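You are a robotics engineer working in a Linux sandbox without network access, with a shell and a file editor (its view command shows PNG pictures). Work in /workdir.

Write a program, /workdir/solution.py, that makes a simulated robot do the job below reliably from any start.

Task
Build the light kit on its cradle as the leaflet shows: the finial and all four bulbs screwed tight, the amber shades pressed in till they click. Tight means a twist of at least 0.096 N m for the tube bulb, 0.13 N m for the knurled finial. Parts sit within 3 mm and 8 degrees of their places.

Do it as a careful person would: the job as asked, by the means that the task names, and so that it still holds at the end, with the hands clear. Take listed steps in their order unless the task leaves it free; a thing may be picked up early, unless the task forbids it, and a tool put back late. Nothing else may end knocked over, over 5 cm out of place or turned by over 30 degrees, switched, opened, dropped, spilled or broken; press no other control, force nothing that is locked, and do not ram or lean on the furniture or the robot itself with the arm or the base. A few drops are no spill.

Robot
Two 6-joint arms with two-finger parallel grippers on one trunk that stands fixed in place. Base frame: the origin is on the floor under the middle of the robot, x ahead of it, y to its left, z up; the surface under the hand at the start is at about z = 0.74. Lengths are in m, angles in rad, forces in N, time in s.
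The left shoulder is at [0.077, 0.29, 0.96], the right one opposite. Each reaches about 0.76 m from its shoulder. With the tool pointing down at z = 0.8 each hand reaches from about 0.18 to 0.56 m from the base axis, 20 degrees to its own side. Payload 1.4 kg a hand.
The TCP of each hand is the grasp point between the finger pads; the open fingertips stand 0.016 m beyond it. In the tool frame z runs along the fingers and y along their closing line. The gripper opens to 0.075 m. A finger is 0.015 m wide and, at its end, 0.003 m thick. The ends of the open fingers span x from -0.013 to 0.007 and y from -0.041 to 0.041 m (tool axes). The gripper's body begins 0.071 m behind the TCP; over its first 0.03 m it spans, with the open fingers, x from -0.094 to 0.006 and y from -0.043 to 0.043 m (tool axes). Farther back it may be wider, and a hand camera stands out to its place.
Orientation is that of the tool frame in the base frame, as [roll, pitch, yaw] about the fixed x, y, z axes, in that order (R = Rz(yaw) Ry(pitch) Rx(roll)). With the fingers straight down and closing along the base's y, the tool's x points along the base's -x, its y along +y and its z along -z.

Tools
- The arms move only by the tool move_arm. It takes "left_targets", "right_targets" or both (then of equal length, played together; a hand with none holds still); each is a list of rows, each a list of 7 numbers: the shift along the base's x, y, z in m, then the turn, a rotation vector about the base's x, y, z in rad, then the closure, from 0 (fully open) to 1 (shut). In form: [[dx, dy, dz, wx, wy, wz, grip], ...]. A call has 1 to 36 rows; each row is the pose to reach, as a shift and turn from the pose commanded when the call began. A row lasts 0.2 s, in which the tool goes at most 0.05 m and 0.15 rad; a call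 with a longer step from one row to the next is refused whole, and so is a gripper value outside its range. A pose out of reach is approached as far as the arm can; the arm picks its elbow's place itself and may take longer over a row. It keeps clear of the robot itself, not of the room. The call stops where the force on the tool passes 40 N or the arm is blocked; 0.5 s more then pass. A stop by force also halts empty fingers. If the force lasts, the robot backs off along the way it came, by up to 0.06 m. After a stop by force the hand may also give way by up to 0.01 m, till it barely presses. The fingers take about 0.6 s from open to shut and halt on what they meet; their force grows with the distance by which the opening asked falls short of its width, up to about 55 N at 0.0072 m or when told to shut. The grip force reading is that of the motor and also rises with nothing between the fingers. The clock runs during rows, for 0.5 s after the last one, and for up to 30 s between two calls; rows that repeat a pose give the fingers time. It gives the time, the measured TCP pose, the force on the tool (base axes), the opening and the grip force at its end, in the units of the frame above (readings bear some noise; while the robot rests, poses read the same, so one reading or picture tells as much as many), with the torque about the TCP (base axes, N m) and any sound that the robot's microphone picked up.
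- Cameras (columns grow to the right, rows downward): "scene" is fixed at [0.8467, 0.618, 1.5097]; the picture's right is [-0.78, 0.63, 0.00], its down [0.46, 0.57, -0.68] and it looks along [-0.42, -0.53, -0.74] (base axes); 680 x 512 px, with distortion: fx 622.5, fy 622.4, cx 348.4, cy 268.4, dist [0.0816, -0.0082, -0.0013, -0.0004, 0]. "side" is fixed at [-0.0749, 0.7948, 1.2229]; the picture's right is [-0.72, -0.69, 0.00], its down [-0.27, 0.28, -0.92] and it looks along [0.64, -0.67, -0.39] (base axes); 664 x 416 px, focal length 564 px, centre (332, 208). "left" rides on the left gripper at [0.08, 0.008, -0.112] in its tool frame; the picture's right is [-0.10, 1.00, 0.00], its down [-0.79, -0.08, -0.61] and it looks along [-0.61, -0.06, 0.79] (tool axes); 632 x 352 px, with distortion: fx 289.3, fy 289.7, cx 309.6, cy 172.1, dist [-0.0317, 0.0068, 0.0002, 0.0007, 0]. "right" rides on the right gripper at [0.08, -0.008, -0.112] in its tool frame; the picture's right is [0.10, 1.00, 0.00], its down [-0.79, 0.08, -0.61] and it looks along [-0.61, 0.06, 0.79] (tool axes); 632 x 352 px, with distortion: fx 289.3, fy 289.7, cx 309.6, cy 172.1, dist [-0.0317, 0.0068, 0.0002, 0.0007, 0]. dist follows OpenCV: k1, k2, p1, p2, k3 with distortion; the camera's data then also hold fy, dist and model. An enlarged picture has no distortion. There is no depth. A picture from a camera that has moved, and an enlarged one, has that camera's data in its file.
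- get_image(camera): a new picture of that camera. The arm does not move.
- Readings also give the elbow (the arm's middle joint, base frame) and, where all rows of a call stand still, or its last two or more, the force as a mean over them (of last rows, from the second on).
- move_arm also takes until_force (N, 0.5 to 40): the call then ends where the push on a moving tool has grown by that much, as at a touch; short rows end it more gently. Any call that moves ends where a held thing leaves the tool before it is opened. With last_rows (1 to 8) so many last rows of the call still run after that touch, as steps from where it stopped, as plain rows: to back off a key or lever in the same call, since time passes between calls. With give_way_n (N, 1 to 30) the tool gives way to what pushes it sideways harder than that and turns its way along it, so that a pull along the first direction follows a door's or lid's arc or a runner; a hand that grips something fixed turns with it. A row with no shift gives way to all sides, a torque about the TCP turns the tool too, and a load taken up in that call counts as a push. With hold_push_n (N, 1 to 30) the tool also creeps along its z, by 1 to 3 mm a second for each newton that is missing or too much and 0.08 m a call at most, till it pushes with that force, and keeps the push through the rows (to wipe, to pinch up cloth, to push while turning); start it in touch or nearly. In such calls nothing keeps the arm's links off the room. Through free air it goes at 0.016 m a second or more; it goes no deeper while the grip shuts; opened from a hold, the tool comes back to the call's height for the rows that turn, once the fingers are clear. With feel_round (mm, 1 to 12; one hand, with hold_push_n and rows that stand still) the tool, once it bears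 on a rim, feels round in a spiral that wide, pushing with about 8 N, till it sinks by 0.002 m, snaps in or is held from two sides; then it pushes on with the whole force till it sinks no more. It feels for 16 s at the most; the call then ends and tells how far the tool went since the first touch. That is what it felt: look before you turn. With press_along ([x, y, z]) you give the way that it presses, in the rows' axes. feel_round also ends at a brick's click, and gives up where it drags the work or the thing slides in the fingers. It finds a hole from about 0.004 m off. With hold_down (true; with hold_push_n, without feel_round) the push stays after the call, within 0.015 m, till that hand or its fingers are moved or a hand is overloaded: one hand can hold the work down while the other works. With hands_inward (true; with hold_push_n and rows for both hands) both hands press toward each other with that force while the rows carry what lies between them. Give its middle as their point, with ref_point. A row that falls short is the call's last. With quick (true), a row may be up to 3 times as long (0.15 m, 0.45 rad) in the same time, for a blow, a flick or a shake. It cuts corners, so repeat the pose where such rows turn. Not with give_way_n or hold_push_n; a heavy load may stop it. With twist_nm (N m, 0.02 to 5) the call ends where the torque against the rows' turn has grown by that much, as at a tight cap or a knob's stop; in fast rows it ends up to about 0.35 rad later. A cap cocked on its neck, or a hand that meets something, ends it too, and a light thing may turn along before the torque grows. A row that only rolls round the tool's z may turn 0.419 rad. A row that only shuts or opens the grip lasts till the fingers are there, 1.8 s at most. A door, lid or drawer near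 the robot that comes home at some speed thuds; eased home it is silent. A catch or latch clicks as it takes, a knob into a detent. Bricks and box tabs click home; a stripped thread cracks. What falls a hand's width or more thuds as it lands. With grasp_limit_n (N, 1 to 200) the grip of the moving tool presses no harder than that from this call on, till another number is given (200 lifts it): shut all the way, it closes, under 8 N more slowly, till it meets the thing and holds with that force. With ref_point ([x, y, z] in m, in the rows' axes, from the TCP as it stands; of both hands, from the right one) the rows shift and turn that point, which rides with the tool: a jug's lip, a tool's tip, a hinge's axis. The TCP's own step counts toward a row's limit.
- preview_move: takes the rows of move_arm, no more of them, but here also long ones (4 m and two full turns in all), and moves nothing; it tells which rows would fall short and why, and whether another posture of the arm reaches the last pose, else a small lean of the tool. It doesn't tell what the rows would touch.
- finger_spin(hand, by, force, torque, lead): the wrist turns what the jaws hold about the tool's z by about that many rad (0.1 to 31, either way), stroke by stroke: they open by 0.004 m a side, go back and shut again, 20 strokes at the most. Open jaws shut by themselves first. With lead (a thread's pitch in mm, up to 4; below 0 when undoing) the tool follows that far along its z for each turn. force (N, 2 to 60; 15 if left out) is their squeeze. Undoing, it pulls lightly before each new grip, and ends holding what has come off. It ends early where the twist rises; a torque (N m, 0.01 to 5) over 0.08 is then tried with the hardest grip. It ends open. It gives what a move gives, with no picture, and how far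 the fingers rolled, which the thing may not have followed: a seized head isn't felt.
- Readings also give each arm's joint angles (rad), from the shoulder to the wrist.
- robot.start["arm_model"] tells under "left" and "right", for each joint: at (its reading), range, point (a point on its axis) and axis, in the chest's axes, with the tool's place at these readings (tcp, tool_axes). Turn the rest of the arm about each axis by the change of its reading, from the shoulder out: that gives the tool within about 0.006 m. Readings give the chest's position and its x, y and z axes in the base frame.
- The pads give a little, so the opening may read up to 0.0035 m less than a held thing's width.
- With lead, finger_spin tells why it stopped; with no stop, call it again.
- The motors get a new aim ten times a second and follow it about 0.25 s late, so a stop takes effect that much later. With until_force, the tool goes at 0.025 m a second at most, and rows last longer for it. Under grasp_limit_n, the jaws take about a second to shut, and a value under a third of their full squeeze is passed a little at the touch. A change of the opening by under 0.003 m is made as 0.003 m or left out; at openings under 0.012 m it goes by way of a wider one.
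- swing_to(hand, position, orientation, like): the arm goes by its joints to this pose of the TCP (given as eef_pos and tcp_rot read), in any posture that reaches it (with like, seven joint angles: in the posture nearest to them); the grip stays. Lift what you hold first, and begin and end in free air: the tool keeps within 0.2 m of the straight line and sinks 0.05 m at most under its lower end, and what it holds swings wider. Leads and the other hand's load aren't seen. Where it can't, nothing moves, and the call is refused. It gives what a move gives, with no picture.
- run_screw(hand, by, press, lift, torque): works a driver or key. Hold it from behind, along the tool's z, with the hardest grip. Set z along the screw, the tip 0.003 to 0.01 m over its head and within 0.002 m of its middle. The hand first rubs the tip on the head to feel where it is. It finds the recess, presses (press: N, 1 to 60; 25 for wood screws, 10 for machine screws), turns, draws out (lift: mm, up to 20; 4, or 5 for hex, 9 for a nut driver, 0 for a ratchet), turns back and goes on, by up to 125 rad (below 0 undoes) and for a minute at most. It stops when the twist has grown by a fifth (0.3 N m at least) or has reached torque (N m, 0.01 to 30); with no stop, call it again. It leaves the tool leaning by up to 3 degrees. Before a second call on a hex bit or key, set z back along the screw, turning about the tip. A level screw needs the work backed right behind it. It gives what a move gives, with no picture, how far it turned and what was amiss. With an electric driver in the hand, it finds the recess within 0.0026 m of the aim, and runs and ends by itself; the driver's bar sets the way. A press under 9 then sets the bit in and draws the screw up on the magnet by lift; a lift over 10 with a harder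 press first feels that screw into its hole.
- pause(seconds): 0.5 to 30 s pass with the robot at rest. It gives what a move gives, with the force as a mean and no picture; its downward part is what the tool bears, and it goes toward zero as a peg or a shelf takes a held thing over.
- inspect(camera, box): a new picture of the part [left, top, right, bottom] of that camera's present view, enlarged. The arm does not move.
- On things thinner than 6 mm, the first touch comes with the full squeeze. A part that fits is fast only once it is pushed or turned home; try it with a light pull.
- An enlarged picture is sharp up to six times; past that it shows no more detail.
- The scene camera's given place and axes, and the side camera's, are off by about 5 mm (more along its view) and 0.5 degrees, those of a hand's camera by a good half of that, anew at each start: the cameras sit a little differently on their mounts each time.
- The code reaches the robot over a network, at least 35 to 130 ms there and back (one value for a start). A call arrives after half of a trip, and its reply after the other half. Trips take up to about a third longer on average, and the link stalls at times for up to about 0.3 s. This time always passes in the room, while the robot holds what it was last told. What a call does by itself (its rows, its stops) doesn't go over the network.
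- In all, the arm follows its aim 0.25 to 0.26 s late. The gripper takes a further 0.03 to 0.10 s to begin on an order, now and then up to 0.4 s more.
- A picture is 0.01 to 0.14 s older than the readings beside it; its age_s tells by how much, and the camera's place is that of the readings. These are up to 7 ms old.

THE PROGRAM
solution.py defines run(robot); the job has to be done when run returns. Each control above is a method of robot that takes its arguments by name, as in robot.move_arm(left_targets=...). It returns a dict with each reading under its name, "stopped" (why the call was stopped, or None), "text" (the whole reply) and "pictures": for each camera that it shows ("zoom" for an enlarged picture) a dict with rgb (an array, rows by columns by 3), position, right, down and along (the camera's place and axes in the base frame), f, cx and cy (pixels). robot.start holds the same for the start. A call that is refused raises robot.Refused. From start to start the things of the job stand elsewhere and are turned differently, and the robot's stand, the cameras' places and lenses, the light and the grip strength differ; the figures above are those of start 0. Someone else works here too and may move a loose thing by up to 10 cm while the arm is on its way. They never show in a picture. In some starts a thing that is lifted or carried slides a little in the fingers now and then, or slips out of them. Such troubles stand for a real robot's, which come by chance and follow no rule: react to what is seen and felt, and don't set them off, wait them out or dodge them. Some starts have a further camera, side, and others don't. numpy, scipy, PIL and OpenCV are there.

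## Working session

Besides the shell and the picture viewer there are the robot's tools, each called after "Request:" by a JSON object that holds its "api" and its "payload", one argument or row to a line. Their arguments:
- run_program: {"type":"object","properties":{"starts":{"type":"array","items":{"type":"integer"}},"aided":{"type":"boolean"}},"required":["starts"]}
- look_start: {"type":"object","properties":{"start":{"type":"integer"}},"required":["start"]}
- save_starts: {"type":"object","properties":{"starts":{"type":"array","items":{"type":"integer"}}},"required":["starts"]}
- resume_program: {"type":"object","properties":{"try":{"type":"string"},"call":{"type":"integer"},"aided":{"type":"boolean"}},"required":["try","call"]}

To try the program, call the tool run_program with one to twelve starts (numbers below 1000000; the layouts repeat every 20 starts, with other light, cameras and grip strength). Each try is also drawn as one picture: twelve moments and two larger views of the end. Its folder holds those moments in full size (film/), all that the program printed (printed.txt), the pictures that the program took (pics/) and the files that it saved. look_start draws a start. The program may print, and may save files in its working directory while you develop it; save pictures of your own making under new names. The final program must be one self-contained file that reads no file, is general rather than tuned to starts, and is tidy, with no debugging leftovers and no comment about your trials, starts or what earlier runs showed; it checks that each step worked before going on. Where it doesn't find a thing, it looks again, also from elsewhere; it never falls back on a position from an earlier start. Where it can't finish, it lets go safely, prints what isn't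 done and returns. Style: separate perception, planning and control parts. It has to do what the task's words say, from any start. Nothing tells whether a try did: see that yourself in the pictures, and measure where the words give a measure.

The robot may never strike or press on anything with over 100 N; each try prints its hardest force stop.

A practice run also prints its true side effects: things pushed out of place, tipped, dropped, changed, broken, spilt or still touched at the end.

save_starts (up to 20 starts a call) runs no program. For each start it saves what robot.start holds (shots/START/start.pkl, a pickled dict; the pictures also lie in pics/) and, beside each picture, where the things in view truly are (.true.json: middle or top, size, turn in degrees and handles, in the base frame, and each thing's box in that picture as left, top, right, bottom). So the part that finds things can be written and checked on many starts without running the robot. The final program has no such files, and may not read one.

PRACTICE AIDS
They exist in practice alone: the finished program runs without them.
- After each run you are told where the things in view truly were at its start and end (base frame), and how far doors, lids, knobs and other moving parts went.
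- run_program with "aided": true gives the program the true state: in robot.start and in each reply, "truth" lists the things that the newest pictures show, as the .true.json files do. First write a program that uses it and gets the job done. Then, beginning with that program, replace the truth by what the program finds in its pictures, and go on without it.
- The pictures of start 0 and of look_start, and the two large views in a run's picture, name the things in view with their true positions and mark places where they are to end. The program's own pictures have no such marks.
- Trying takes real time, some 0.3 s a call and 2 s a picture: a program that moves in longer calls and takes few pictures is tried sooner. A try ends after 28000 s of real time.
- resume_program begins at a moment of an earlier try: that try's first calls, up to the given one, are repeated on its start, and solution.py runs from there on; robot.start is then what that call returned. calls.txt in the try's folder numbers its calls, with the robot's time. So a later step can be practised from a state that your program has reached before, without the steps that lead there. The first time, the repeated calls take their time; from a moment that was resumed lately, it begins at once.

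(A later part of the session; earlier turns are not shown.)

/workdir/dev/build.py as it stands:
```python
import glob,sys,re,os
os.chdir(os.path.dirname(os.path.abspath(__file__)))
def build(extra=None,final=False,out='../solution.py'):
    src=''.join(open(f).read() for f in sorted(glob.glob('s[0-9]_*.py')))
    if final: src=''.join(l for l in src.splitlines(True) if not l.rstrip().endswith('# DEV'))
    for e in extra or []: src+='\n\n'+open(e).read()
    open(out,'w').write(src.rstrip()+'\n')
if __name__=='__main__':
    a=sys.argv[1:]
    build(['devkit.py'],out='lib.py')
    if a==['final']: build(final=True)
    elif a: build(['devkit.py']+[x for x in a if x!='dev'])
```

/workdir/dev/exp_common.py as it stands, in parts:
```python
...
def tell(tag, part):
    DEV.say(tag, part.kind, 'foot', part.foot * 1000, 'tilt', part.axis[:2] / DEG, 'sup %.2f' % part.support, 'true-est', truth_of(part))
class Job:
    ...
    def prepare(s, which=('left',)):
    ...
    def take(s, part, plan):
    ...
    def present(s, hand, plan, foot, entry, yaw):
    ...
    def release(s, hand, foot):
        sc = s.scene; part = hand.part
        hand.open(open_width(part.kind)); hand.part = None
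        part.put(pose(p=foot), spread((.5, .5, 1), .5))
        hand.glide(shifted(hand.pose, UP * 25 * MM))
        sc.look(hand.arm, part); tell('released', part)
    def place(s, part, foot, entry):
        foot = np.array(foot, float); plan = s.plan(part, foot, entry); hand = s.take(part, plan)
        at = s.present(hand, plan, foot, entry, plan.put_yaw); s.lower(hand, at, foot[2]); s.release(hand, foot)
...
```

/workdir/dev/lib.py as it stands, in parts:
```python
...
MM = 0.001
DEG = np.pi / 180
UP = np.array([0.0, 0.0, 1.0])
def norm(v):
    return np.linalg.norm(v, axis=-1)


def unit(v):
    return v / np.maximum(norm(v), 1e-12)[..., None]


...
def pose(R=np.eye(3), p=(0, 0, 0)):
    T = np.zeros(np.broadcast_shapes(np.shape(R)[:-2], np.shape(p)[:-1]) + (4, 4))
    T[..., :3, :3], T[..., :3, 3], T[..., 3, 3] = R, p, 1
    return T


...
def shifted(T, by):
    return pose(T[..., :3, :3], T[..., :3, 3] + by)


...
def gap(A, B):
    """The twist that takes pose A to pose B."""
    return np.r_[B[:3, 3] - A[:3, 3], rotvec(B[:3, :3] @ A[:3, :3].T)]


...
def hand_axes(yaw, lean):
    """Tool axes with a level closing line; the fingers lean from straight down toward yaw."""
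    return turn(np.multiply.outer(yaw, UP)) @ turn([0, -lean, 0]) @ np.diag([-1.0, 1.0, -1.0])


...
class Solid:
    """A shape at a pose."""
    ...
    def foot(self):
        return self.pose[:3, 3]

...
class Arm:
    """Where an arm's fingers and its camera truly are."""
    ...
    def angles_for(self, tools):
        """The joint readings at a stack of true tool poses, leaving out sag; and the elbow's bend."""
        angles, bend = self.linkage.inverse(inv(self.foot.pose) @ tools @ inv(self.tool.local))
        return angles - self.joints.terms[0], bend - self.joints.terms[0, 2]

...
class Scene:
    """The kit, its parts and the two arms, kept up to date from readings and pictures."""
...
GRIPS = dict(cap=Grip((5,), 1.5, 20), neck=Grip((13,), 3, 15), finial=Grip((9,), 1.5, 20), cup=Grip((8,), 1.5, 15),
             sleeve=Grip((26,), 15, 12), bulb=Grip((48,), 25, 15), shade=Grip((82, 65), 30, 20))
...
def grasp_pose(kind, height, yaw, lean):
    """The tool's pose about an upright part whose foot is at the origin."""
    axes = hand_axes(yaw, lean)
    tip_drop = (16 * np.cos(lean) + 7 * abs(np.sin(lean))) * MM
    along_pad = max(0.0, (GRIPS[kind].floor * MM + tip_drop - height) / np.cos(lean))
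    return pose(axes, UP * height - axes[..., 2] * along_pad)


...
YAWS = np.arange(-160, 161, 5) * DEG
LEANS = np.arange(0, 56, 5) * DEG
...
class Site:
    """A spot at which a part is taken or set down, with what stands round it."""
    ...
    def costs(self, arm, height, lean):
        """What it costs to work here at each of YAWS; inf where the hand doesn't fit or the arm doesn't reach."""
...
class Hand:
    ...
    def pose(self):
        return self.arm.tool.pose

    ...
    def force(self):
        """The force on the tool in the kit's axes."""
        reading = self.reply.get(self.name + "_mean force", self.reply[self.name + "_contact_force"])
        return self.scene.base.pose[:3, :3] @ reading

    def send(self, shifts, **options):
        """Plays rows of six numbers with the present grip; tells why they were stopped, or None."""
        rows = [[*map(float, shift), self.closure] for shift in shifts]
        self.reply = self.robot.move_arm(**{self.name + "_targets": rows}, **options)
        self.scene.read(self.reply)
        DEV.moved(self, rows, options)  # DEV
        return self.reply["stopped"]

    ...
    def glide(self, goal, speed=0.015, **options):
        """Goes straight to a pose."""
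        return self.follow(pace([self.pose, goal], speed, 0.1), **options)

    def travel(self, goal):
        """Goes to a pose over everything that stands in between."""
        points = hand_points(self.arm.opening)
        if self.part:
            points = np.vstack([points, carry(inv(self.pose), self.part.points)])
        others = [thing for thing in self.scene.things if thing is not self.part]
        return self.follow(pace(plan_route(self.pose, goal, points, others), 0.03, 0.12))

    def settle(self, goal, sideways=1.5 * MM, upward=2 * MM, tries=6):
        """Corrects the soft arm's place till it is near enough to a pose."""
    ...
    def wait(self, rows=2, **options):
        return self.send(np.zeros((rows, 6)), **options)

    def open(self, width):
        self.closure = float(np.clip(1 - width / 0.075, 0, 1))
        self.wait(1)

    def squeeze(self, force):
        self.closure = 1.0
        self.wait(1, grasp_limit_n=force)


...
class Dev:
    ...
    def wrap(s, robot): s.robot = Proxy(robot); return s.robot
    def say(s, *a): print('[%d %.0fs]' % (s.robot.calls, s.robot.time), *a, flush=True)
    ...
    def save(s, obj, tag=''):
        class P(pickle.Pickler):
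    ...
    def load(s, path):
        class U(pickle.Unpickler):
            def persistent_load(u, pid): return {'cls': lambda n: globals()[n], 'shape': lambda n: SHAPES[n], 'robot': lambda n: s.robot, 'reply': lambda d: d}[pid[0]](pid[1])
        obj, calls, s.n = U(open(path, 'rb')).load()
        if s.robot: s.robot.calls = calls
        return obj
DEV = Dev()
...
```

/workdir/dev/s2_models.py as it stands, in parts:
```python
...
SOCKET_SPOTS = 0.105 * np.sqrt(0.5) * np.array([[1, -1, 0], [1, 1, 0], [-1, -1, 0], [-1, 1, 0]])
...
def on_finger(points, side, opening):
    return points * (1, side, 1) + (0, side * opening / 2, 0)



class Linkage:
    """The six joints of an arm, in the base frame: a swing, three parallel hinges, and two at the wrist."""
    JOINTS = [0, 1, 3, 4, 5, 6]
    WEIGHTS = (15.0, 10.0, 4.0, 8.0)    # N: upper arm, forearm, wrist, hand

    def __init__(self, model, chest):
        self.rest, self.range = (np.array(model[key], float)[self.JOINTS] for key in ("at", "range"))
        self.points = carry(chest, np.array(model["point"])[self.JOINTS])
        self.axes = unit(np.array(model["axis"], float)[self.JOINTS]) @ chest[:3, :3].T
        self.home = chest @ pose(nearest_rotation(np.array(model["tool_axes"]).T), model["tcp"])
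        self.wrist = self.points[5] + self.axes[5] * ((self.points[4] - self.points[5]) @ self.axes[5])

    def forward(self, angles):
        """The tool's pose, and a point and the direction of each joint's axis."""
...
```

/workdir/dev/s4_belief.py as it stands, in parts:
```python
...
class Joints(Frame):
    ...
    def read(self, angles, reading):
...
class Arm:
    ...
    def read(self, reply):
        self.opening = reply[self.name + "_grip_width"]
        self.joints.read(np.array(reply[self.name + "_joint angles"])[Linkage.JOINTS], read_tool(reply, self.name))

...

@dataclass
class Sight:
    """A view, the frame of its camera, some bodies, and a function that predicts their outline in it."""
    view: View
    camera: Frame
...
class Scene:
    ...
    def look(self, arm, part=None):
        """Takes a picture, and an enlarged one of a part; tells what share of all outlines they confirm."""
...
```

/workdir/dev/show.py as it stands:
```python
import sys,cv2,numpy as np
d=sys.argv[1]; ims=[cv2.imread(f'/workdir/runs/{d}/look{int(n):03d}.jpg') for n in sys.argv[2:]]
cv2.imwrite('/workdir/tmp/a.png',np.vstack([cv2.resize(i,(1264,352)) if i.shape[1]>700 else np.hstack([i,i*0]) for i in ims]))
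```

```bash
cd /workdir; python3 - <<'EOF'
import re
p='dev/s2_models.py'; s=open(p).read()
s=s.replace('''    WEIGHTS = (15.0, 10.0, 4.0, 8.0)    # N: upper arm, forearm, wrist, hand
''','''    WEIGHTS = (15.0, 10.0, 4.0, 8.0)    # N: upper arm, forearm, wrist, hand
    STIFFNESS = np.array([80.0, 80.0, 80.0, 10.0, 10.0, 10.0])  # N m per rad
''')
s=s.replace('''    return points * (1, side, 1) + (0, side * opening / 2, 0)



''','''    return points * (1, side, 1) + (0, side * opening / 2, 0)


''')
open(p,'w').write(s)
p='dev/s4_belief.py'; s=open(p).read()
s=s.replace('''

@dataclass
class Sight:''','''
    def give(self, force):
        """How far each soft joint gives under a force on the tool."""
        tool, points, axes = self.linkage.forward(self.joints.angles)
        torques = (axes * np.cross(tool[:3, 3] - points, force @ self.foot.pose[:3, :3])).sum(1)
        return torques * (1 / Linkage.STIFFNESS + self.joints.terms[1])


@dataclass
class Sight:''')
open(p,'w').write(s)
EOF
cat > dev/exp1.py <<'EOF'
def run(robot):
    robot = DEV.wrap(robot)
    job = DEV.load('/workdir/runs/009_start7/ck0189.pkl'); P = job.P; sc = job.scene; sc.read(robot.start)
    hand = job.hands['left']; DEV.verbose = 0
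    hand.open(.075)
    hand.glide(shifted(hand.pose, UP * .06))
    part = P['shade'][0]; foot = SOCKET_SPOTS[0] + UP * .048
    GRIPS['shade'].force = 30
    plan = job.plan(part, foot, .147)
    hand = job.take(part, plan)
    at = job.present(hand, plan, foot, .147, plan.put_yaw)
    hand.glide(at(.068), until_force=5); sc.look(hand.arm, part); tell('mid', part)
    hand.settle(at(.066), 1 * MM, 2 * MM); sc.look(hand.arm, part); tell('mid', part)
    hand.glide(at(.044), until_force=4); tell('down', part)
    sc.look(hand.arm, part); tell('down', part)
    q0, give, ref = hand.arm.joints.angles, hand.arm.give(UP), hand.pose
    cmd = lambda f: hand.arm.linkage.forward(q0 - f * give)[0]
    def ramp(a, b):
        hand.send([gap(cmd(a), cmd(f)) for f in np.linspace(a, b, 1 + int(abs(b - a) / 1))[1:]])
        rp = hand.reply
        extra = [l for l in rp['text'].split('\n') if not l.startswith(('left', 'right', 'time', 'chest'))]
        DEV.say(b, gap(ref, hand.pose) * 1000, 'F', hand.force, 'T', np.array(rp['left_ft_torque']), extra, [k for k in rp if not k.startswith(('left', 'right', 'time', 'chest'))])
        return extra
    print(gap(cmd(0), cmd(20)) * 1000)
    for f in range(0, 28, 2):
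        if ramp(f, f + 2): break
    ramp(f + 2, 0)
    sc.look(hand.arm, part); tell('down', part)
    job.release(hand, foot)
EOF
python3 dev/build.py dev exp_common.py exp1.py
```

```text
(no output)
```

Request:
{"api": "resume_program", "payload": {
  "try": "009_start7",
  "call": 189,
  "aided": false
}}

```text
start 7: the program ran to its end; ended at 273 s after 52 calls; force stops 0; side effects: none; picture: runs/014_start7/film.png
truly, at the start (base frame, m): shade cup middle [0.593, -0.02, 0.755], turned -90.0 degrees; socket sleeve middle [0.413, 0.47, 0.766], turned -90.0 degrees; shade cup middle [0.593, -0.11, 0.755], turned -90.0 degrees; socket sleeve middle [0.413, 0.412, 0.766], turned -90.0 degrees; shade cup middle [0.503, -0.02, 0.755], turned -90.0 degrees; socket sleeve middle [0.413, 0.354, 0.766], turned -90.0 degrees; shade cup middle [0.503, -0.11, 0.755], turned -90.0 degrees; socket sleeve middle [0.413, 0.296, 0.766], turned -90.0 degrees; center cap middle [0.383, 0.16, 0.756], turned -90.0 degrees; finial neck middle [0.383, 0.228, 0.76], turned -90.0 degrees; tube bulb middle [0.413, 0.035, 0.79], turned 90.0 degrees; amber shade middle [0.593, 0.43, 0.799], turned 90.0 degrees; tube bulb middle [0.413, -0.028, 0.79], turned 90.0 degrees; amber shade middle [0.593, 0.335, 0.799], turned 90.0 degrees; tube bulb middle [0.413, -0.091, 0.79], turned 90.0 degrees; amber shade middle [0.498, 0.43, 0.799], turned 90.0 degrees
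truly, at the end (base frame, m): shade cup middle [0.594, -0.02, 0.755], turned -90.0 degrees; socket sleeve middle [0.413, 0.47, 0.766], turned -90.0 degrees; shade cup middle [0.594, -0.11, 0.755], turned -90.0 degrees; socket sleeve middle [0.413, 0.412, 0.766], turned -90.0 degrees; shade cup middle [0.598, 0.086, 0.801], turned -105.0 degrees; socket sleeve middle [0.413, 0.354, 0.766], turned -90.0 degrees; shade cup middle [0.504, -0.11, 0.755], turned -90.0 degrees; center cap middle [0.384, 0.16, 0.756], turned -90.0 degrees; finial neck middle [0.384, 0.228, 0.76], turned -90.0 degrees; tube bulb middle [0.414, 0.035, 0.79], turned 90.0 degrees; amber shade middle [0.593, 0.43, 0.799], turned 90.0 degrees; tube bulb middle [0.414, -0.028, 0.79], turned 90.0 degrees; amber shade middle [0.593, 0.335, 0.799], turned 90.0 degrees; tube bulb middle [0.414, -0.091, 0.79], turned 90.0 degrees; amber shade middle [0.498, 0.43, 0.799], turned 90.0 degrees; tube bulb middle [0.599, 0.085, 0.856], turned 136.0 degrees
0.79 true-est None
[201 236s] settled True [-0.78  0.62 -0.83  4.41  0.51  2.52]
[202 238s] gripped 58.3 26.4 [-0.27  0.3   0.32]
[205 239s] lifted shade foot [-36.52 174.49  16.84] tilt [2.38 0.16] sup 0.78 true-est None
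[205 239s] hold change [ 0.59 -0.18  0.23  1.17 -0.46 -1.4 ] w 58.3
[208 243s] over shade foot [ 77.85 -70.57 164.58] tilt [-0.11 -0.13] sup 0.57 true-est None
[209 244s] settled True [ 1.09  0.53 -2.57 -0.36  4.71 -3.98]
[211 244s] over shade foot [ 74.43 -73.85 154.72] tilt [ 0.54 -0.01] sup 0.58 true-est None
[214 247s] settled True [ 0.72  0.25  0.45  3.4  -7.7   4.77]
[217 251s] mid shade foot [ 73.96 -75.82  77.29] tilt [-0.8   0.37] sup 0.68 true-est None
[225 257s] mid shade foot [ 75.5  -74.24  67.31] tilt [-0.08  0.02] sup 0.72 true-est None
[226 259s] down shade foot [ 75.77 -75.01  51.76] tilt [-0.53  0.11] sup 0.72 true-est None
[228 259s] down shade foot [ 75.71 -75.04  52.03] tilt [-0.52  0.18] sup 0.70 true-est None
[-125.4    49.95 -138.74  225.58  557.63   -8.7 ]
[229 261s] 2 [-1.19  0.53 -3.33  2.47  2.63  0.81] F [ 0.9  -0.11  1.6 ] T [0.05 0.08 0.01] [] ['stopped', 'text', 'pictures']
[230 262s] 4 [-1.45  1.07 -4.11  2.35  6.72 -1.53] F [1.2  0.48 3.6 ] T [0.04 0.13 0.01] [] ['stopped', 'text', 'pictures']
[231 263s] 6 [-1.98  0.85 -4.83  3.56  6.61 -1.14] F [ 0.48 -0.9   5.6 ] T [ 0.01  0.05 -0.04] [] ['stopped', 'text', 'pictures']
[232 264s] 8 [-2.34  1.48 -5.6   3.64  6.48 -0.97] F [ 1.88 -0.62  7.3 ] T [ 0.06  0.08 -0.03] [] ['stopped', 'text', 'pictures']
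[233 265s] 10 [-2.93  1.68 -6.38  5.03  7.09 -3.37] F [1.39 0.18 8.9 ] T [0.02 0.02 0.02] [] ['stopped', 'text', 'pictures']
[234 266s] l 2 rows [ 73.15 -73.94 130.17] F [0.8  0.19 0.5 ] T [-0.03 -0.04  0.02] w 58.3 g 26  stops so far: 1 stopped in row 2 (left hand): the arm was blocked; the commanded pose is now the measured one
[234 266s] 12 [-1.28  0.58 -3.4   1.31 -0.81 -1.38] F [0.8  0.19 0.5 ] T [-0.03 -0.04  0.02] ['stops so far: 1', 'stopped in row 2 (left hand): the arm was blocked; the commanded pose is now the measured one'] ['stopped', 'text', 'stops so far', 'stopped in row 2 (left hand)', 'pictures']
[235 270s] 0 [ 17.47  -5.77   2.18 -11.02 -18.06   8.85] F [-12.6    6.28  -2.83] T [-0.13  0.17 -0.03] ['stops so far: 1'] ['stopped', 'text', 'stops so far', 'pictures']
[237 270s] down shade foot [ 93.84 -83.72  55.17] tilt [-1.52  0.94] sup 0.20 true-est None
[241 272s] released shade foot [ 74.25 -74.25  48.  ] tilt [0. 0.] sup nan true-est None
```

```bash
cd /workdir
cat > dev/exp1.py <<'EOF'
def run(robot):
    robot = DEV.wrap(robot); DEV.verbose = 0
    job = Job(robot); sc = job.scene; hand = job.hands['left']; case = int(round(robot.start['left_eef_pos'][1] * 1e4))
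    hand.squeeze(30)
    def show(tag):
        rp = hand.reply
        DEV.say(tag, (gap(ref, hand.pose) * 1000).round(), 'F', hand.force.round(1), (rp['stopped'] or '')[:60])
        return rp['stopped']
    for lean, spot in ((40, (-.0, .5 - .16 + .07, 0)), (0, (-.15, .5 - .16 + .07, 0))):
        touch = pose(hand_axes(15 * DEG, lean * DEG), spot)
        def land():
            hand.travel(shifted(touch, UP * .04)); hand.glide(shifted(touch, -UP * .03), until_force=3)
        land()
        q0, give, ref = hand.arm.joints.angles, hand.arm.give(UP), hand.pose
        cmd = lambda f: hand.arm.linkage.forward(q0 - f * give)[0]
        def ramp(a, b, per=1., **o): hand.send([gap(cmd(a), cmd(f)) for f in np.linspace(a, b, 1 + int(np.ceil(abs(b - a) / per)))[1:]], **o)
        ramp(0, 8); show('A8')
        for f in range(8, 30):
            ramp(f, f + 1)
            if hand.reply['stopped']: break
        show('A%d' % (f + 1)); g = gap(cmd(0), cmd(f + 1)); print(norm(g[:3]), norm(g[3:]), (f + 1) * give)
        if not hand.reply['stopped']: ramp(f + 1, 0, 2)
        land(); q0, give, ref = hand.arm.joints.angles, hand.arm.give(UP), hand.pose
        ramp(0, 8); show('C8')
        for k in range(3):
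            hand.wait(15, hold_push_n=25, press_along=[0, 0, -1])
            if show('C hold'): break
        print([l for l in hand.reply['text'].split('\n') if not l.startswith(('left', 'right', 'time', 'chest'))])
        hand.send(np.outer(np.linspace(0, 1, 9)[1:], [0, 0, .2, 0, 0, 0]))
        hand.settle(shifted(touch, UP * .08), 5 * MM, 5 * MM)
        land(); q0, give, ref = hand.arm.joints.angles, hand.arm.give(UP), hand.pose
        ramp(0, 24, 2, hold_push_n=24, press_along=[0, 0, -1]); show('E')
        print([l for l in hand.reply['text'].split('\n') if not l.startswith(('left', 'right', 'time', 'chest'))])
        if not hand.reply['stopped']: ramp(24, 0, 2)
        hand.send(np.outer(np.linspace(0, 1, 9)[1:], [0, 0, .15, 0, 0, 0]))
        hand.settle(shifted(touch, UP * .08), 5 * MM, 5 * MM)
EOF
python3 dev/build.py dev exp_common.py exp1.py
```

```text
(no output)
```

Request:
{"api": "run_program", "payload": {
  "starts": [0]
}}

```text
start 0: the program ran to its end; ended at 114 s after 66 calls; force stops 0; side effects: none; picture: runs/015_start0/film.png
truly, at the start (base frame, m): shade cup middle [0.593, -0.02, 0.755], turned -90.0 degrees; socket sleeve middle [0.413, 0.47, 0.766], turned -90.0 degrees; shade cup middle [0.593, -0.11, 0.755], turned -90.0 degrees; socket sleeve middle [0.413, 0.412, 0.766], turned -90.0 degrees; shade cup middle [0.503, -0.02, 0.755], turned -90.0 degrees; socket sleeve middle [0.413, 0.354, 0.766], turned -90.0 degrees; shade cup middle [0.503, -0.11, 0.755], turned -90.0 degrees; socket sleeve middle [0.413, 0.296, 0.766], turned -90.0 degrees; center cap middle [0.383, 0.16, 0.756], turned -90.0 degrees; finial neck middle [0.383, 0.228, 0.76], turned -90.0 degrees; tube bulb middle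 [0.413, 0.035, 0.79], turned 90.0 degrees; amber shade middle [0.593, 0.43, 0.799], turned 90.0 degrees; tube bulb middle [0.413, -0.028, 0.79], turned 90.0 degrees; amber shade middle [0.593, 0.335, 0.799], turned 90.0 degrees; tube bulb middle [0.413, -0.091, 0.79], turned 90.0 degrees; amber shade middle [0.498, 0.43, 0.799], turned 90.0 degrees
truly, at the end (base frame, m): shade cup middle [0.593, -0.02, 0.755], turned -90.0 degrees; socket sleeve middle [0.413, 0.47, 0.766], turned -90.0 degrees; shade cup middle [0.593, -0.11, 0.755], turned -90.0 degrees; socket sleeve middle [0.413, 0.412, 0.766], turned -90.0 degrees; shade cup middle [0.503, -0.02, 0.755], turned -90.0 degrees; socket sleeve middle [0.413, 0.354, 0.766], turned -90.0 degrees; shade cup middle [0.503, -0.11, 0.755], turned -90.0 degrees; socket sleeve middle [0.413, 0.296, 0.766], turned -90.0 degrees; center cap middle [0.383, 0.16, 0.756], turned -90.0 degrees; finial neck middle [0.383, 0.228, 0.76], turned -90.0 degrees; tube bulb middle [0.413, 0.035, 0.79], turned 90.0 degrees; amber shade middle [0.593, 0.43, 0.799], turned 90.0 degrees; tube bulb middle [0.413, -0.028, 0.79], turned 90.0 degrees; amber shade middle [0.593, 0.335, 0.799], turned 90.0 degrees; tube bulb middle [0.413, -0.091, 0.79], turned 90.0 degrees; amber shade middle [0.498, 0.43, 0.799], turned 90.0 degrees
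  0.  2.  3.] F [1.1 1.7 7.3] 
[13 26s] C hold [ -1.  -1.  -5. -32.  -7.  -3.] F [-9.9 -4.4 21.1] 
[14 30s] C hold [ -1.  -1.  -5. -32.  -7.  -3.] F [-12.7  -5.7  25.3] 
[15 34s] C hold [ -1.  -1.  -5. -35.  -8.  -3.] F [-12.7  -5.8  25.3] 
['stops so far: 1']
[20 42s] l 7 rows [  0.99 411.02   5.6 ] F [0.7 0.7 0. ] T [-0.01  0.02 -0.01] w 0.0 g 32 {'until_force': 3} stops so far: 1 stopped in row 5 (left hand): the force on the tool changed by as much as was asked; the commanded pose now lies on the row's line, as far along as th
[21 46s] l 12 rows [  0.7  411.35   4.13] F [-3.8 -0.7  5.2] T [-0.01  0.05 -0.02] w 0.0 g 32 {'hold_push_n': 24, 'press_along': [0, 0, -1]} stops so far: 2 stopped in row 12 (left hand): the arm was blocked (hand on something outside); the commanded pose is now the measured one
[21 46s] E [ -0.   0.  -1. -28.  -5.   0.] F [-3.8 -0.7  5.2] stopped in row 12 (left hand): the arm was blocked (hand on 
['stops so far: 2', 'stopped in row 12 (left hand): the arm was blocked (hand on something outside); the commanded pose is now the measured one']
[26 55s] l 7 rows [-150.15  408.13    9.48] F [-0.5  0.3  0.4] T [-0.02 -0.03  0.  ] w 0.0 g 32 {'until_force': 3} stops so far: 2 stopped in row 5 (left hand): the force on the tool changed by as much as was asked; the commanded pose now lies on the row's line, as far along as th
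[27 57s] A8 [ 1. -1. -2. -2. -1. -2.] F [-0.8  0.3  7.4] 
[49 75s] A30 [ -1.  -1.  -6. -12.   1.   1.] F [-1.2  0.4 28.7] 
0.08008417265031725 0.09987978245129876 [ 0.   -0.15 -0.07  0.14  0.06  0.  ]
[52 82s] l 6 rows [-147.49  411.78    8.68] F [ 1.6 -0.2  1.3] T [ 0.01  0.04 -0.03] w 0.0 g 32 {'until_force': 3} stops so far: 2 stopped in row 4 (left hand): the force on the tool changed by as much as was asked; the commanded pose now lies on the row's line, as far along as th
[53 84s] C8 [-0. -0. -1. -3. -3. -0.] F [-0.2  0.6  9.2] 
[54 88s] C hold [ -0.   0.  -3. -10.  10.   3.] F [-1.4 -1.6 19.5] 
[55 91s] C hold [ -0.   0.  -4. -10.  11.   5.] F [-1.7 -1.9 24.7] 
[56 95s] C hold [ -0.   0.  -4. -11.  13.   5.] F [-1.6 -2.  25.1] 
['stops so far: 2']
[61 103s] l 7 rows [-150.05  409.03    9.18] F [-0.1  0.3  0.1] T [-0.03  0.04  0.01] w 0.0 g 32 {'until_force': 3} stops so far: 2 stopped in row 5 (left hand): the force on the tool changed by as much as was asked; the commanded pose now lies on the row's line, as far along as th
[62 106s] E [ -0.  -1.  -6. -11.  14.   5.] F [-0.5 -0.2 30.1] 
['stops so far: 2']
```

```bash
cd /workdir; head -8 runs/015_start0/printed.txt | cut -c1-260
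```

```text
[3 11s] l 7 rows [  1.28 409.82   5.8 ] F [ 0.  -0.5  0.5] T [-0.02 -0.01  0.01] w 0.0 g 31 {'until_force': 3} stopped in row 5 (left hand): the force on the tool changed by as much as was asked; the commanded pose now lies on the row's line, as far along as t
[4 13s] A8 [-2. -0. -3. -0.  7. -6.] F [0.3 1.  7.1] 
[9 17s] l 1 rows [  5.18 411.02   7.43] F [-0.7 -0.3 -0.1] T [-0.01  0.01  0.01] w 0.0 g 32  stops so far: 1 stopped in row 1 (left hand): the arm was blocked (hand on something outside); the commanded pose is now the measured one
[9 17s] A13 [  4.   1.   2.  10. -17.  -9.] F [-0.7 -0.3 -0.1] stopped in row 1 (left hand): the arm was blocked (hand on s
0.10609733068290923 0.3109502880114061 [ 0.   -0.08 -0.05 -0.17 -0.03 -0.  ]
[11 21s] l 6 rows [ -1.69 409.53   5.86] F [-0.2  0.4 -0.1] T [0.   0.03 0.  ] w 0.0 g 31 {'until_force': 3} stops so far: 1 stopped in row 4 (left hand): the force on the tool changed by as much as was asked; the commanded pose now lies on the row's line, as 
[12 23s] C8 [-2.  0. -2.  0.  2.  3.] F [1.1 1.7 7.3] 
[13 26s] C hold [ -1.  -1.  -5. -32.  -7.  -3.] F [-9.9 -4.4 21.1] 
```

```bash
cd /workdir; cat > dev/exp1.py <<'EOF'
def run(robot):
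    robot = DEV.wrap(robot); DEV.verbose = 0
    job = Job(robot); sc = job.scene; P = job.P; job.prepare()
    spot = SOCKET_SPOTS[2]
    job.place(P['cup'][1], spot + UP * .046, .084)
    part = P['shade'][0]; foot = spot + UP * .048
    GRIPS['shade'].force = 40
    plan = job.plan(part, foot, .084)
    hand = job.take(part, plan)
    at = job.present(hand, plan, foot, .084, plan.put_yaw)
    hand.glide(at(.068), until_force=5); sc.look(hand.arm, part); tell('mid', part)
    hand.settle(at(.066), 1 * MM, 2 * MM)
    hand.glide(at(.042), until_force=4); tell('down', part)
    sc.look(hand.arm, part); tell('down', part)
    DEV.save(job)
    q0, give, ref = hand.arm.joints.angles, hand.arm.give(UP), hand.pose
    cmd = lambda f: hand.arm.linkage.forward(q0 - f * give)[0]
    def ramp(a, b):
        hand.send([gap(cmd(a), cmd(f)) for f in np.linspace(a, b, 1 + int(np.ceil(abs(b - a) / 2)))[1:]])
        rp = hand.reply
        extra = [l for l in rp['text'].split('\n') if not l.startswith(('left', 'right', 'time', 'chest'))]
        DEV.say('R', b, (gap(ref, hand.pose) * 1000).round(1), 'F', hand.force.round(1), extra, [k for k in rp if not k.startswith(('left', 'right', 'time', 'chest', 'stopped', 'text', 'pict'))])
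        return extra
    for f in range(0, 34, 2):
        if ramp(f, f + 2): break
    if not hand.reply['stopped']: ramp(f + 2, 0)
    sc.look(hand.arm, part); tell('down', part)
    job.release(hand, foot)
EOF
python3 dev/build.py dev exp_common.py exp1.py
```

```text
(no output)
```

Request:
{"api": "run_program", "payload": {
  "starts": [1,3]
}}

```text
start 1: the program ran to its end; ended at 100 s after 111 calls; force stops 0; side effects: none; picture: runs/016_start1/film.png
truly, at the start (base frame, m): shade cup middle [0.593, -0.02, 0.755], turned -90.0 degrees; socket sleeve middle [0.413, 0.47, 0.766], turned -90.0 degrees; shade cup middle [0.593, -0.11, 0.755], turned -90.0 degrees; socket sleeve middle [0.413, 0.412, 0.766], turned -90.0 degrees; shade cup middle [0.503, -0.02, 0.755], turned -90.0 degrees; socket sleeve middle [0.413, 0.354, 0.766], turned -90.0 degrees; shade cup middle [0.503, -0.11, 0.755], turned -90.0 degrees; socket sleeve middle [0.413, 0.296, 0.766], turned -90.0 degrees; center cap middle [0.383, 0.16, 0.756], turned -90.0 degrees; finial neck middle [0.383, 0.228, 0.76], turned -90.0 degrees; tube bulb middle [0.413, 0.035, 0.79], turned 90.0 degrees; amber shade middle [0.593, 0.43, 0.799], turned 90.0 degrees; tube bulb middle [0.413, -0.028, 0.79], turned 90.0 degrees; amber shade middle [0.593, 0.335, 0.799], turned 90.0 degrees; tube bulb middle [0.413, -0.091, 0.79], turned 90.0 degrees; amber shade middle [0.498, 0.43, 0.799], turned 90.0 degrees
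truly, at the end (base frame, m): shade cup middle [0.593, -0.02, 0.755], turned -90.0 degrees; socket sleeve middle [0.413, 0.47, 0.766], turned -90.0 degrees; shade cup middle [0.593, -0.11, 0.755], turned -90.0 degrees; socket sleeve middle [0.413, 0.412, 0.766], turned -90.0 degrees; shade cup middle [0.448, 0.084, 0.801], turned -114.0 degrees; socket sleeve middle [0.413, 0.354, 0.766], turned -90.0 degrees; shade cup middle [0.503, -0.11, 0.755], turned -90.0 degrees; socket sleeve middle [0.413, 0.296, 0.766], turned -90.0 degrees; center cap middle [0.383, 0.16, 0.756], turned -90.0 degrees; finial neck middle [0.383, 0.228, 0.76], turned -90.0 degrees; tube bulb middle [0.413, 0.035, 0.79], turned 90.0 degrees; amber shade middle [0.593, 0.43, 0.799], turned 90.0 degrees; tube bulb middle [0.413, -0.028, 0.79], turned 90.0 degrees; amber shade middle [0.593, 0.335, 0.799], turned 90.0 degrees; tube bulb middle [0.413, -0.091, 0.79], turned 90.0 degrees; amber shade middle [0.498, 0.43, 0.799], turned 90.0 degrees
3 54s] lifted shade foot [-30.15 176.48  25.14] tilt [ 1.89 -0.08] sup 0.23 true-est None
[63 54s] hold change [ 1.6   0.48 -0.44 -1.83 19.26  1.84] w 57.4
[66 58s] over shade foot [-60.78 -43.13 102.1 ] tilt [-1.82 -3.94] sup 0.23 true-est None
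[71 65s] l 2 rows [-142.57 -141.16  166.75] F [ 0.69 -0.9   0.4 ] T [ 0.02 -0.05  0.01] w 33.7 g 0  stopped in row 2 (left hand): the held thing left the tool; the commanded pose is now the measured one
[72 68s] settled False [-5.28 -1.93 -4.42  6.42 17.97 -3.01]
[74 68s] over shade foot [-81.34 -75.96  90.62] tilt [ 1.18 -0.06] sup 0.09 true-est None
[78 72s] settled True [-0.26  0.24  0.58  0.31 -0.64  1.06]
[81 73s] mid shade foot [-72.02 -73.93  72.35] tilt [-0.25  0.03] sup 0.11 true-est None
[85 78s] down shade foot [-71.55 -75.15  43.36] tilt [-0.46  0.19] sup 0.11 true-est None
[87 78s] down shade foot [-71.18 -74.78  43.77] tilt [-0.42  0.17] sup 0.08 true-est None
[87 78s] checkpoint 
[88 80s] R 2 [-4.9  2.6 -6.9 11.2 22.   0.1] F [-0.4  0.  -0.4] [] []
[89 80s] R 4 [ -7.8   3.7 -11.5  20.5  37.1   0.3] F [ 1.2 -0.9  0.7] [] []
[90 81s] R 6 [-12.4   7.2 -18.   34.4  60.9   1.2] F [ 0.3 -0.7  0.2] [] []
[91 82s] R 8 [-18.1  10.4 -26.1  51.3  92.1   1.5] F [-1.   0.4  0.5] [] []
[92 83s] R 10 [-21.4  12.  -31.1  60.  103.6   1.8] F [0.5 0.4 0.1] [] []
[93 84s] R 12 [-26.3  14.1 -37.4  74.8 130.9   1.8] F [0.1 0.5 0.5] [] []
[94 84s] R 14 [-31.9  17.9 -43.3  90.1 155.1   3.1] F [-0.9  0.   0.5] [] []
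[95 85s] R 16 [-37.6  21.5 -49.5 106.  178.    1.8] F [-2.   0.7 -0.3] [] []
[96 86s] R 18 [-41.   23.3 -53.4 115.3 190.8   2.3] F [ 1.5 -0.2  0.1] [] []
[97 87s] R 20 [-45.6  25.8 -57.9 129.5 212.3   0.4] F [0.7 0.1 0.8] [] []
[98 88s] R 22 [-52.1  29.7 -63.8 146.  242.7   0.9] F [ 0.8 -0.6 -0.2] [] []
[99 88s] R 24 [-56.2  31.5 -68.9 156.9 260.3   0.6] F [-0.1 -0.7  0.1] [] []
[100 89s] R 26 [-61.8  34.8 -73.8 173.2 285.3  -1.4] F [-0.1  0.4  0.4] [] []
[101 90s] R 28 [-65.9  38.2 -77.5 183.6 300.8   0.8] F [ 0.3 -0.2  0.4] [] []
[102 91s] R 30 [-66.6  38.3 -78.2 183.4 304.3  -0.5] F [-0.5  0.2  3.8] [] []
[103 92s] R 32 [-67.   38.4 -78.5 186.6 305.4  -1.2] F [-0.   0.4  5.6] [] []
[104 92s] R 34 [-67.2  38.4 -78.6 189.  305.7  -1. ] F [ 1.2 -1.2  6.8] [] []
[105 96s] R 0 [-5.1  0.5 -7.9 11.9 16.9  2.8] F [0.6 1.  0.2] [] []
[107 96s] down shade foot [-77.72 -73.17  35.89] tilt [ 0.6  -0.49] sup 0.11 true-est None
[111 100s] released shade foot [-74.41 -74.39  47.78] tilt [-0.3  -0.23] sup 0.15 true-est None

start 3: the program ran to its end; ended at 77 s after 91 calls; force stops 0; side effects: none; picture: runs/016_start3/film.png
truly, at the start (base frame, m): shade cup middle [0.593, -0.02, 0.755], turned -90.0 degrees; socket sleeve middle [0.413, 0.47, 0.766], turned -90.0 degrees; shade cup middle [0.593, -0.11, 0.755], turned -90.0 degrees; socket sleeve middle [0.413, 0.412, 0.766], turned -90.0 degrees; shade cup middle [0.503, -0.02, 0.755], turned -90.0 degrees; socket sleeve middle [0.413, 0.354, 0.766], turned -90.0 degrees; shade cup middle [0.503, -0.11, 0.755], turned -90.0 degrees; socket sleeve middle [0.413, 0.296, 0.766], turned -90.0 degrees; center cap middle [0.383, 0.16, 0.756], turned -90.0 degrees; finial neck middle [0.383,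 0.228, 0.76], turned -90.0 degrees; tube bulb middle [0.413, 0.035, 0.79], turned 90.0 degrees; amber shade middle [0.593, 0.43, 0.799], turned 90.0 degrees; tube bulb middle [0.413, -0.028, 0.79], turned 90.0 degrees; amber shade middle [0.593, 0.335, 0.799], turned 90.0 degrees; tube bulb middle [0.413, -0.091, 0.79], turned 90.0 degrees; amber shade middle [0.498, 0.43, 0.799], turned 90.0 degrees
truly, at the end (base frame, m): shade cup middle [0.593, -0.02, 0.755], turned -90.0 degrees; socket sleeve middle [0.413, 0.47, 0.766], turned -90.0 degrees; shade cup middle [0.593, -0.11, 0.755], turned -90.0 degrees; socket sleeve middle [0.413, 0.412, 0.766], turned -90.0 degrees; shade cup middle [0.449, 0.086, 0.801], turned -115.0 degrees; socket sleeve middle [0.413, 0.354, 0.766], turned -90.0 degrees; shade cup middle [0.503, -0.11, 0.755], turned -90.0 degrees; socket sleeve middle [0.413, 0.296, 0.766], turned -90.0 degrees; center cap middle [0.383, 0.16, 0.756], turned -90.0 degrees; finial neck middle [0.383, 0.228, 0.76], turned -90.0 degrees; tube bulb middle [0.413, 0.035, 0.79], turned 90.0 degrees; amber shade middle [0.593, 0.43, 0.799], turned 90.0 degrees; tube bulb middle [0.413, -0.028, 0.79], turned 90.0 degrees; amber shade middle [0.593, 0.335, 0.799], turned 90.0 degrees; tube bulb middle [0.413, -0.091, 0.79], turned 90.0 degrees; amber shade middle [0.498, 0.43, 0.799], turned 90.0 degrees
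5.53] tilt [-0.51  0.37] sup 0.70 true-est None
[44 38s] [ 0.49 -0.32  0.1 ]
[48 40s] released cup foot [-73.72 -74.15  46.17] tilt [-0.05 -0.44] sup 0.67 true-est None
[48 40s] shade 0.082 [  15.    5.  -30. -115.   60.]
[52 44s] above shade foot [-25.05 175.04  -0.04] tilt [-0.   -0.01] sup 0.99 true-est None
[56 48s] near shade foot [-25.1  175.09  -0.07] tilt [ 0.01 -0.04] sup 0.87 true-est None
[57 49s] settled True [-0.15  1.07 -0.07  1.8   3.84  6.99]
[58 50s] gripped 58.1 37.9 [-0.21 -0.24  1.2 ]
[61 51s] lifted shade foot [-31.93 174.9   17.09] tilt [1.48 0.08] sup 0.84 true-est None
[61 51s] hold change [-1.05  0.24  0.02 -3.11 -4.14  0.71] w 58.1
[64 55s] over shade foot [-70.22 -70.89 105.4 ] tilt [-0.66  0.32] sup 0.70 true-est None
[66 58s] settled True [ 0.12 -0.21 -2.99  4.81  6.57 -3.77]
[68 58s] over shade foot [-75.02 -73.38  90.5 ] tilt [ 0.53 -0.39] sup 0.63 true-est None
[68 58s] settled True [-0.01  0.3   1.5   6.85  9.33 -3.45]
[71 60s] mid shade foot [-74.36 -73.8   66.36] tilt [ 0.08 -0.15] sup 0.57 true-est None
[72 63s] l 3 rows [-74.96 -74.44 130.75] F [-0.01 -0.3   0.2 ] T [0.02 0.   0.01] w 58.1 g 38 {'until_force': 4} stopped in row 3 (left hand): the force on the tool changed by as much as was asked; the commanded pose now lies on the row's line, as far along as th
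[72 63s] down shade foot [-73.87 -74.87  49.04] tilt [-0.42  0.03] sup 0.57 true-est None
[74 63s] down shade foot [-73.45 -74.67  49.21] tilt [-0.35  0.1 ] sup 0.71 true-est None
[74 63s] checkpoint 
[75 64s] R 2 [-0.7 -0.2 -0.4 -0.4 -1.1  0.9] F [-0.6 -0.3  3. ] [] []
[76 65s] R 4 [-0.7 -0.3 -0.8  0.2  0.   1.1] F [ 0.4 -0.1  4.9] [] []
[77 66s] R 6 [-0.9 -0.5 -0.9  0.7  0.6 -0.8] F [ 1.7 -1.3  7.2] [] []
[78 66s] R 8 [-0.8 -0.4 -1.4  1.8 -0.7 -0.7] F [-1.3  0.7  7.4] [] []
[79 67s] R 10 [-1.1 -0.7 -1.7  2.8  1.  -0.6] F [-0.8 -1.7 10.3] [] []
[80 68s] R 12 [-1.1 -0.4 -1.7  2.2  3.1 -0.5] F [ 0.8 -1.1 12.4] [] []
[81 69s] R 14 [-1.4 -0.  -2.2  2.7  4.3  1.8] F [-0.7  0.7 13.1] [] []
[82 70s] R 16 [-1.3 -0.1 -2.1  3.9  2.4  0.3] F [ 0.2  0.7 16.9] [] []
[83 70s] R 18 [-1.7 -0.2 -2.5  4.4  3.2  0.6] F [-0.2 -0.4 19.6] [] []
[84 71s] R 20 [-1.7  0.3 -3.9  6.6  6.8 -0.1] F [-0.6 -0.3 20.7] ['heard: snap'] ['heard']
[85 74s] R 0 [-0.5 -0.3 -1.5  1.6 -1.2  1.8] F [ 1.8 -1.1 -0.2] [] []
[87 74s] down shade foot [-73.28 -74.66  47.89] tilt [-0.39 -0.02] sup 0.70 true-est None
[91 77s] released shade foot [-74.1  -74.11  47.7 ] tilt [ 0.36 -0.32] sup 0.80 true-est None
```

```bash
cd /workdir; grep -n "shade" runs/016_start1/printed.txt | head -8 | cut -c1-200; grep gripped runs/016_start1/printed.txt; ls runs/016_start1/look*.jpg | tail -10 | tr '\n' ' '; python3 dev/show.py 016_start1 14 15 16 17
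```

```text
17:[48 40s] shade 0.082 [  15.    5.  -30. -140.   80.]
18:[52 45s] above shade foot [-25.08 174.99  -0.06] tilt [-0.02 -0.03] sup 0.96 true-est None
19:[56 48s] near shade foot [-25.  175.1  -0.1] tilt [-0.   -0.06] sup 0.93 true-est None
22:[63 54s] lifted shade foot [-30.15 176.48  25.14] tilt [ 1.89 -0.08] sup 0.23 true-est None
24:[66 58s] over shade foot [-60.78 -43.13 102.1 ] tilt [-1.82 -3.94] sup 0.23 true-est None
27:[74 68s] over shade foot [-81.34 -75.96  90.62] tilt [ 1.18 -0.06] sup 0.09 true-est None
29:[81 73s] mid shade foot [-72.02 -73.93  72.35] tilt [-0.25  0.03] sup 0.11 true-est None
30:[85 78s] down shade foot [-71.55 -75.15  43.36] tilt [-0.46  0.19] sup 0.11 true-est None
[30 25s] gripped 57.0 15.0 [-0.36  0.48  0.2 ]
[60 53s] gripped 58.1 38.3 [-0.52  0.06  0.21]
runs/016_start1/look013.jpg runs/016_start1/look014.jpg runs/016_start1/look015.jpg runs/016_start1/look016.jpg runs/016_start1/look017.jpg runs/016_start1/look018.jpg runs/016_start1/look019.jpg runs/016_start1/look020.jpg runs/016_start1/look021.jpg runs/016_start1/look022.jpg 
```

View /workdir/tmp/a.png

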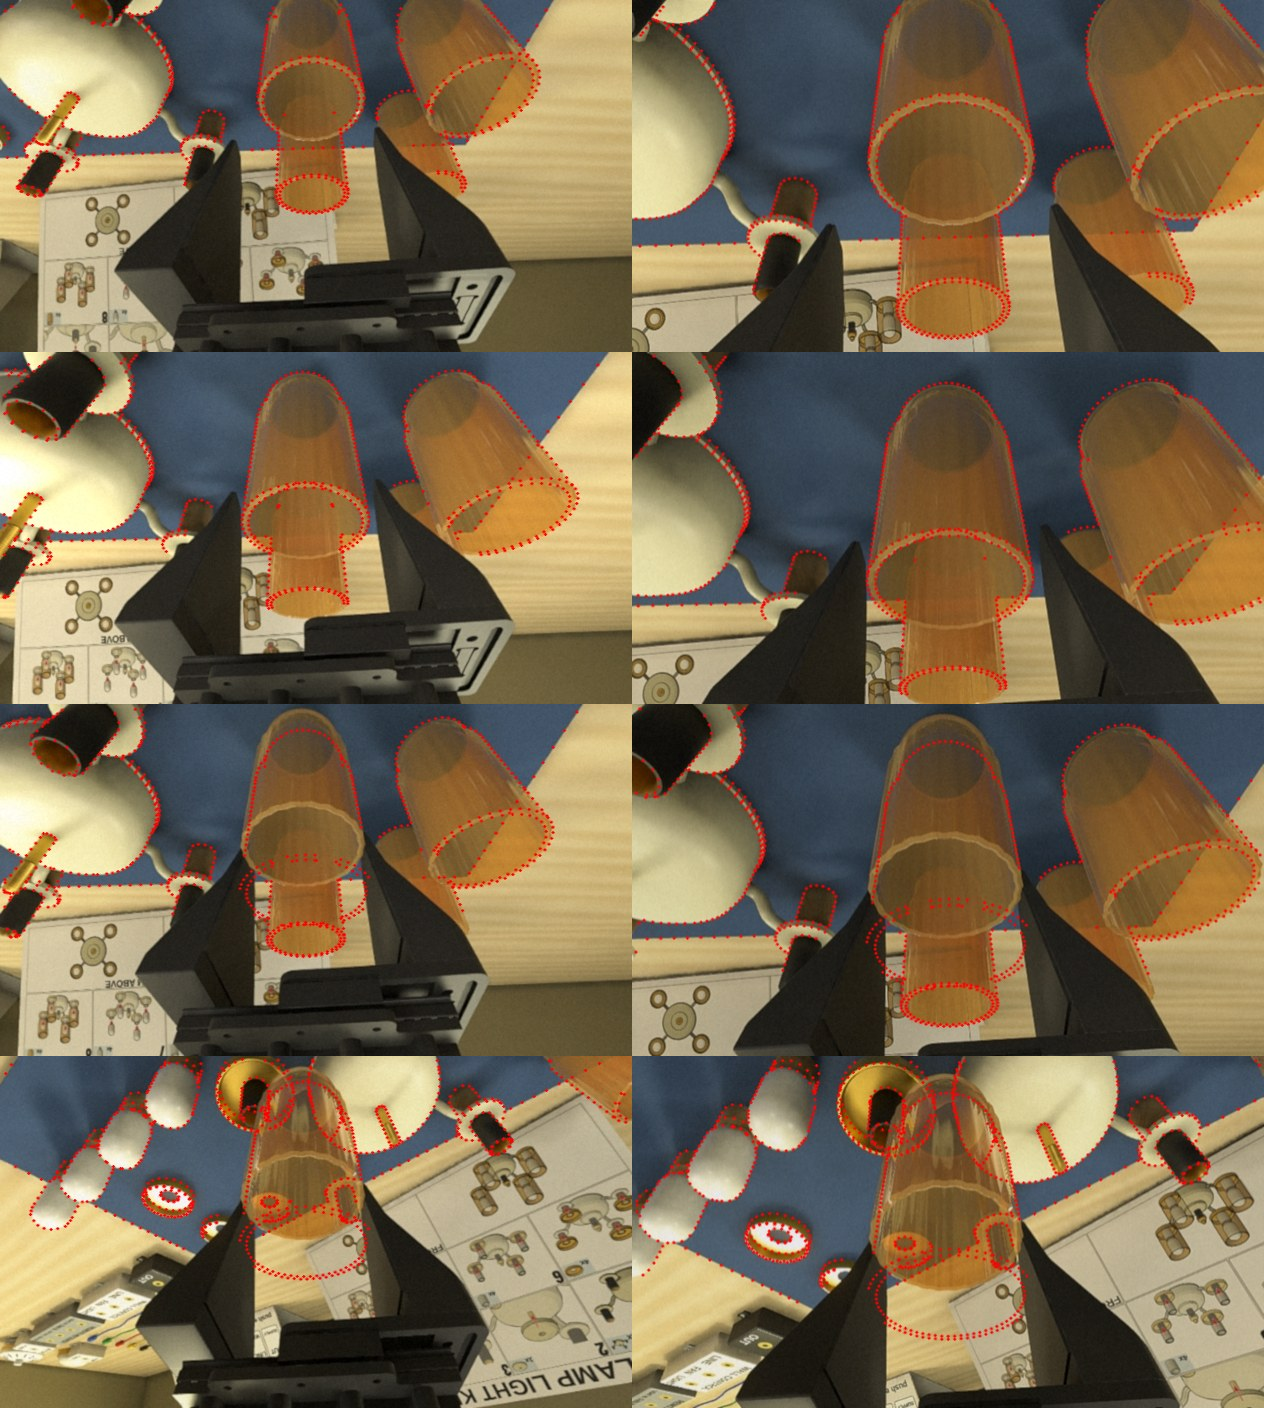

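```bash
cd /workdir
cd dev; python3 build.py; cat > t.py <<'EOF'
from lib import *
import pickle
class R: pass
for st in (0,):
    r=R(); r.start=pickle.load(open(f'../shots/{st}/start.pkl','rb'))
    sc=Scene(r,pose(p=(.523,.16,.749))); arm=sc.arms['left']
    sol=list(sc.things)+[Solid('cap',pose(p=(0,0,.052))),Solid('neck',pose(p=(0,0,.066))),Solid('finial',pose(p=(0,0,.088)))]
    for s in SOCKET_SPOTS: sol+=[Solid('cup',pose(p=s+UP*.046)),Solid('bulb',pose(p=s+UP*.069))]
    for k,s in enumerate(SOCKET_SPOTS):
        site=Site('shade',s+UP*.048,.035,sol)
        for h in (.09,.082,.065):
          for lean in LEANS:
            c=site.costs(arm,h,lean)
            if c.min()<np.inf:
                out=[]
                for ratio in (0,.15,.3):
                    best=None
                    for yaw in YAWS[c<np.inf]:
                        T=shifted(grasp_pose('shade',h,yaw,lean),site.foot); q=arm.angles_for(T[None])[0][0]; arm.joints.angles=q
                        d=unit((site.foot-arm.shoulder)*(1,1,0)); give=arm.give(UP-ratio*d)
                        g=gap(arm.linkage.forward(q)[0],arm.linkage.forward(q-20*give)[0])
                        v=(round(norm(g[:3])*1000),round(norm(g[:2])*1000),round(yaw/DEG))
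                        if best is None or v<best: best=v
                    out.append(best)
                print(k,h,round(lean/DEG),'%.2f'%c.min(),out); 
                if c.min()<.7: break
        sol.append(Solid('shade',pose(p=s+UP*.048)))
EOF
python3 t.py
```

```text
0 0.09 35 0.73 [(144, 95, -35), (128, 74, -35), (112, 53, -35)]
0 0.09 40 0.15 [(146, 95, -55), (131, 74, -55), (115, 54, -55)]
0 0.082 35 0.64 [(143, 95, -40), (127, 73, -40), (111, 52, -40)]
0 0.065 35 0.47 [(143, 96, -45), (126, 74, -45), (109, 52, -45)]
1 0.09 30 0.36 [(117, 75, -40), (102, 53, -40), (88, 31, -40)]
1 0.082 30 0.28 [(116, 73, -45), (101, 51, -45), (87, 30, -45)]
1 0.065 25 0.70 [(112, 72, 15), (97, 49, 15), (83, 26, 15)]
2 0.09 0 1.02 [(63, 18, 25), (63, 17, -115), (58, 17, -145)]
2 0.09 5 0.70 [(60, 14, -40), (59, 9, -75), (57, 17, -145)]
2 0.09 10 0.19 [(64, 28, -60), (57, 5, -60), (57, 19, -70)]
2 0.082 0 0.86 [(63, 15, -75), (62, 16, -105), (58, 17, -145)]
2 0.082 5 0.60 [(60, 15, -35), (59, 8, -65), (56, 16, -145)]
2 0.065 0 0.67 [(61, 11, 0), (61, 16, 45), (56, 17, -145)]
3 0.09 0 0.17 [(50, 1, -10), (52, 17, -100), (48, 19, -125)]
3 0.082 0 0.01 [(50, 2, -15), (52, 17, -100), (48, 18, -125)]
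3 0.065 0 0.00 [(50, 4, -15), (51, 16, -85), (46, 18, -125)]
```

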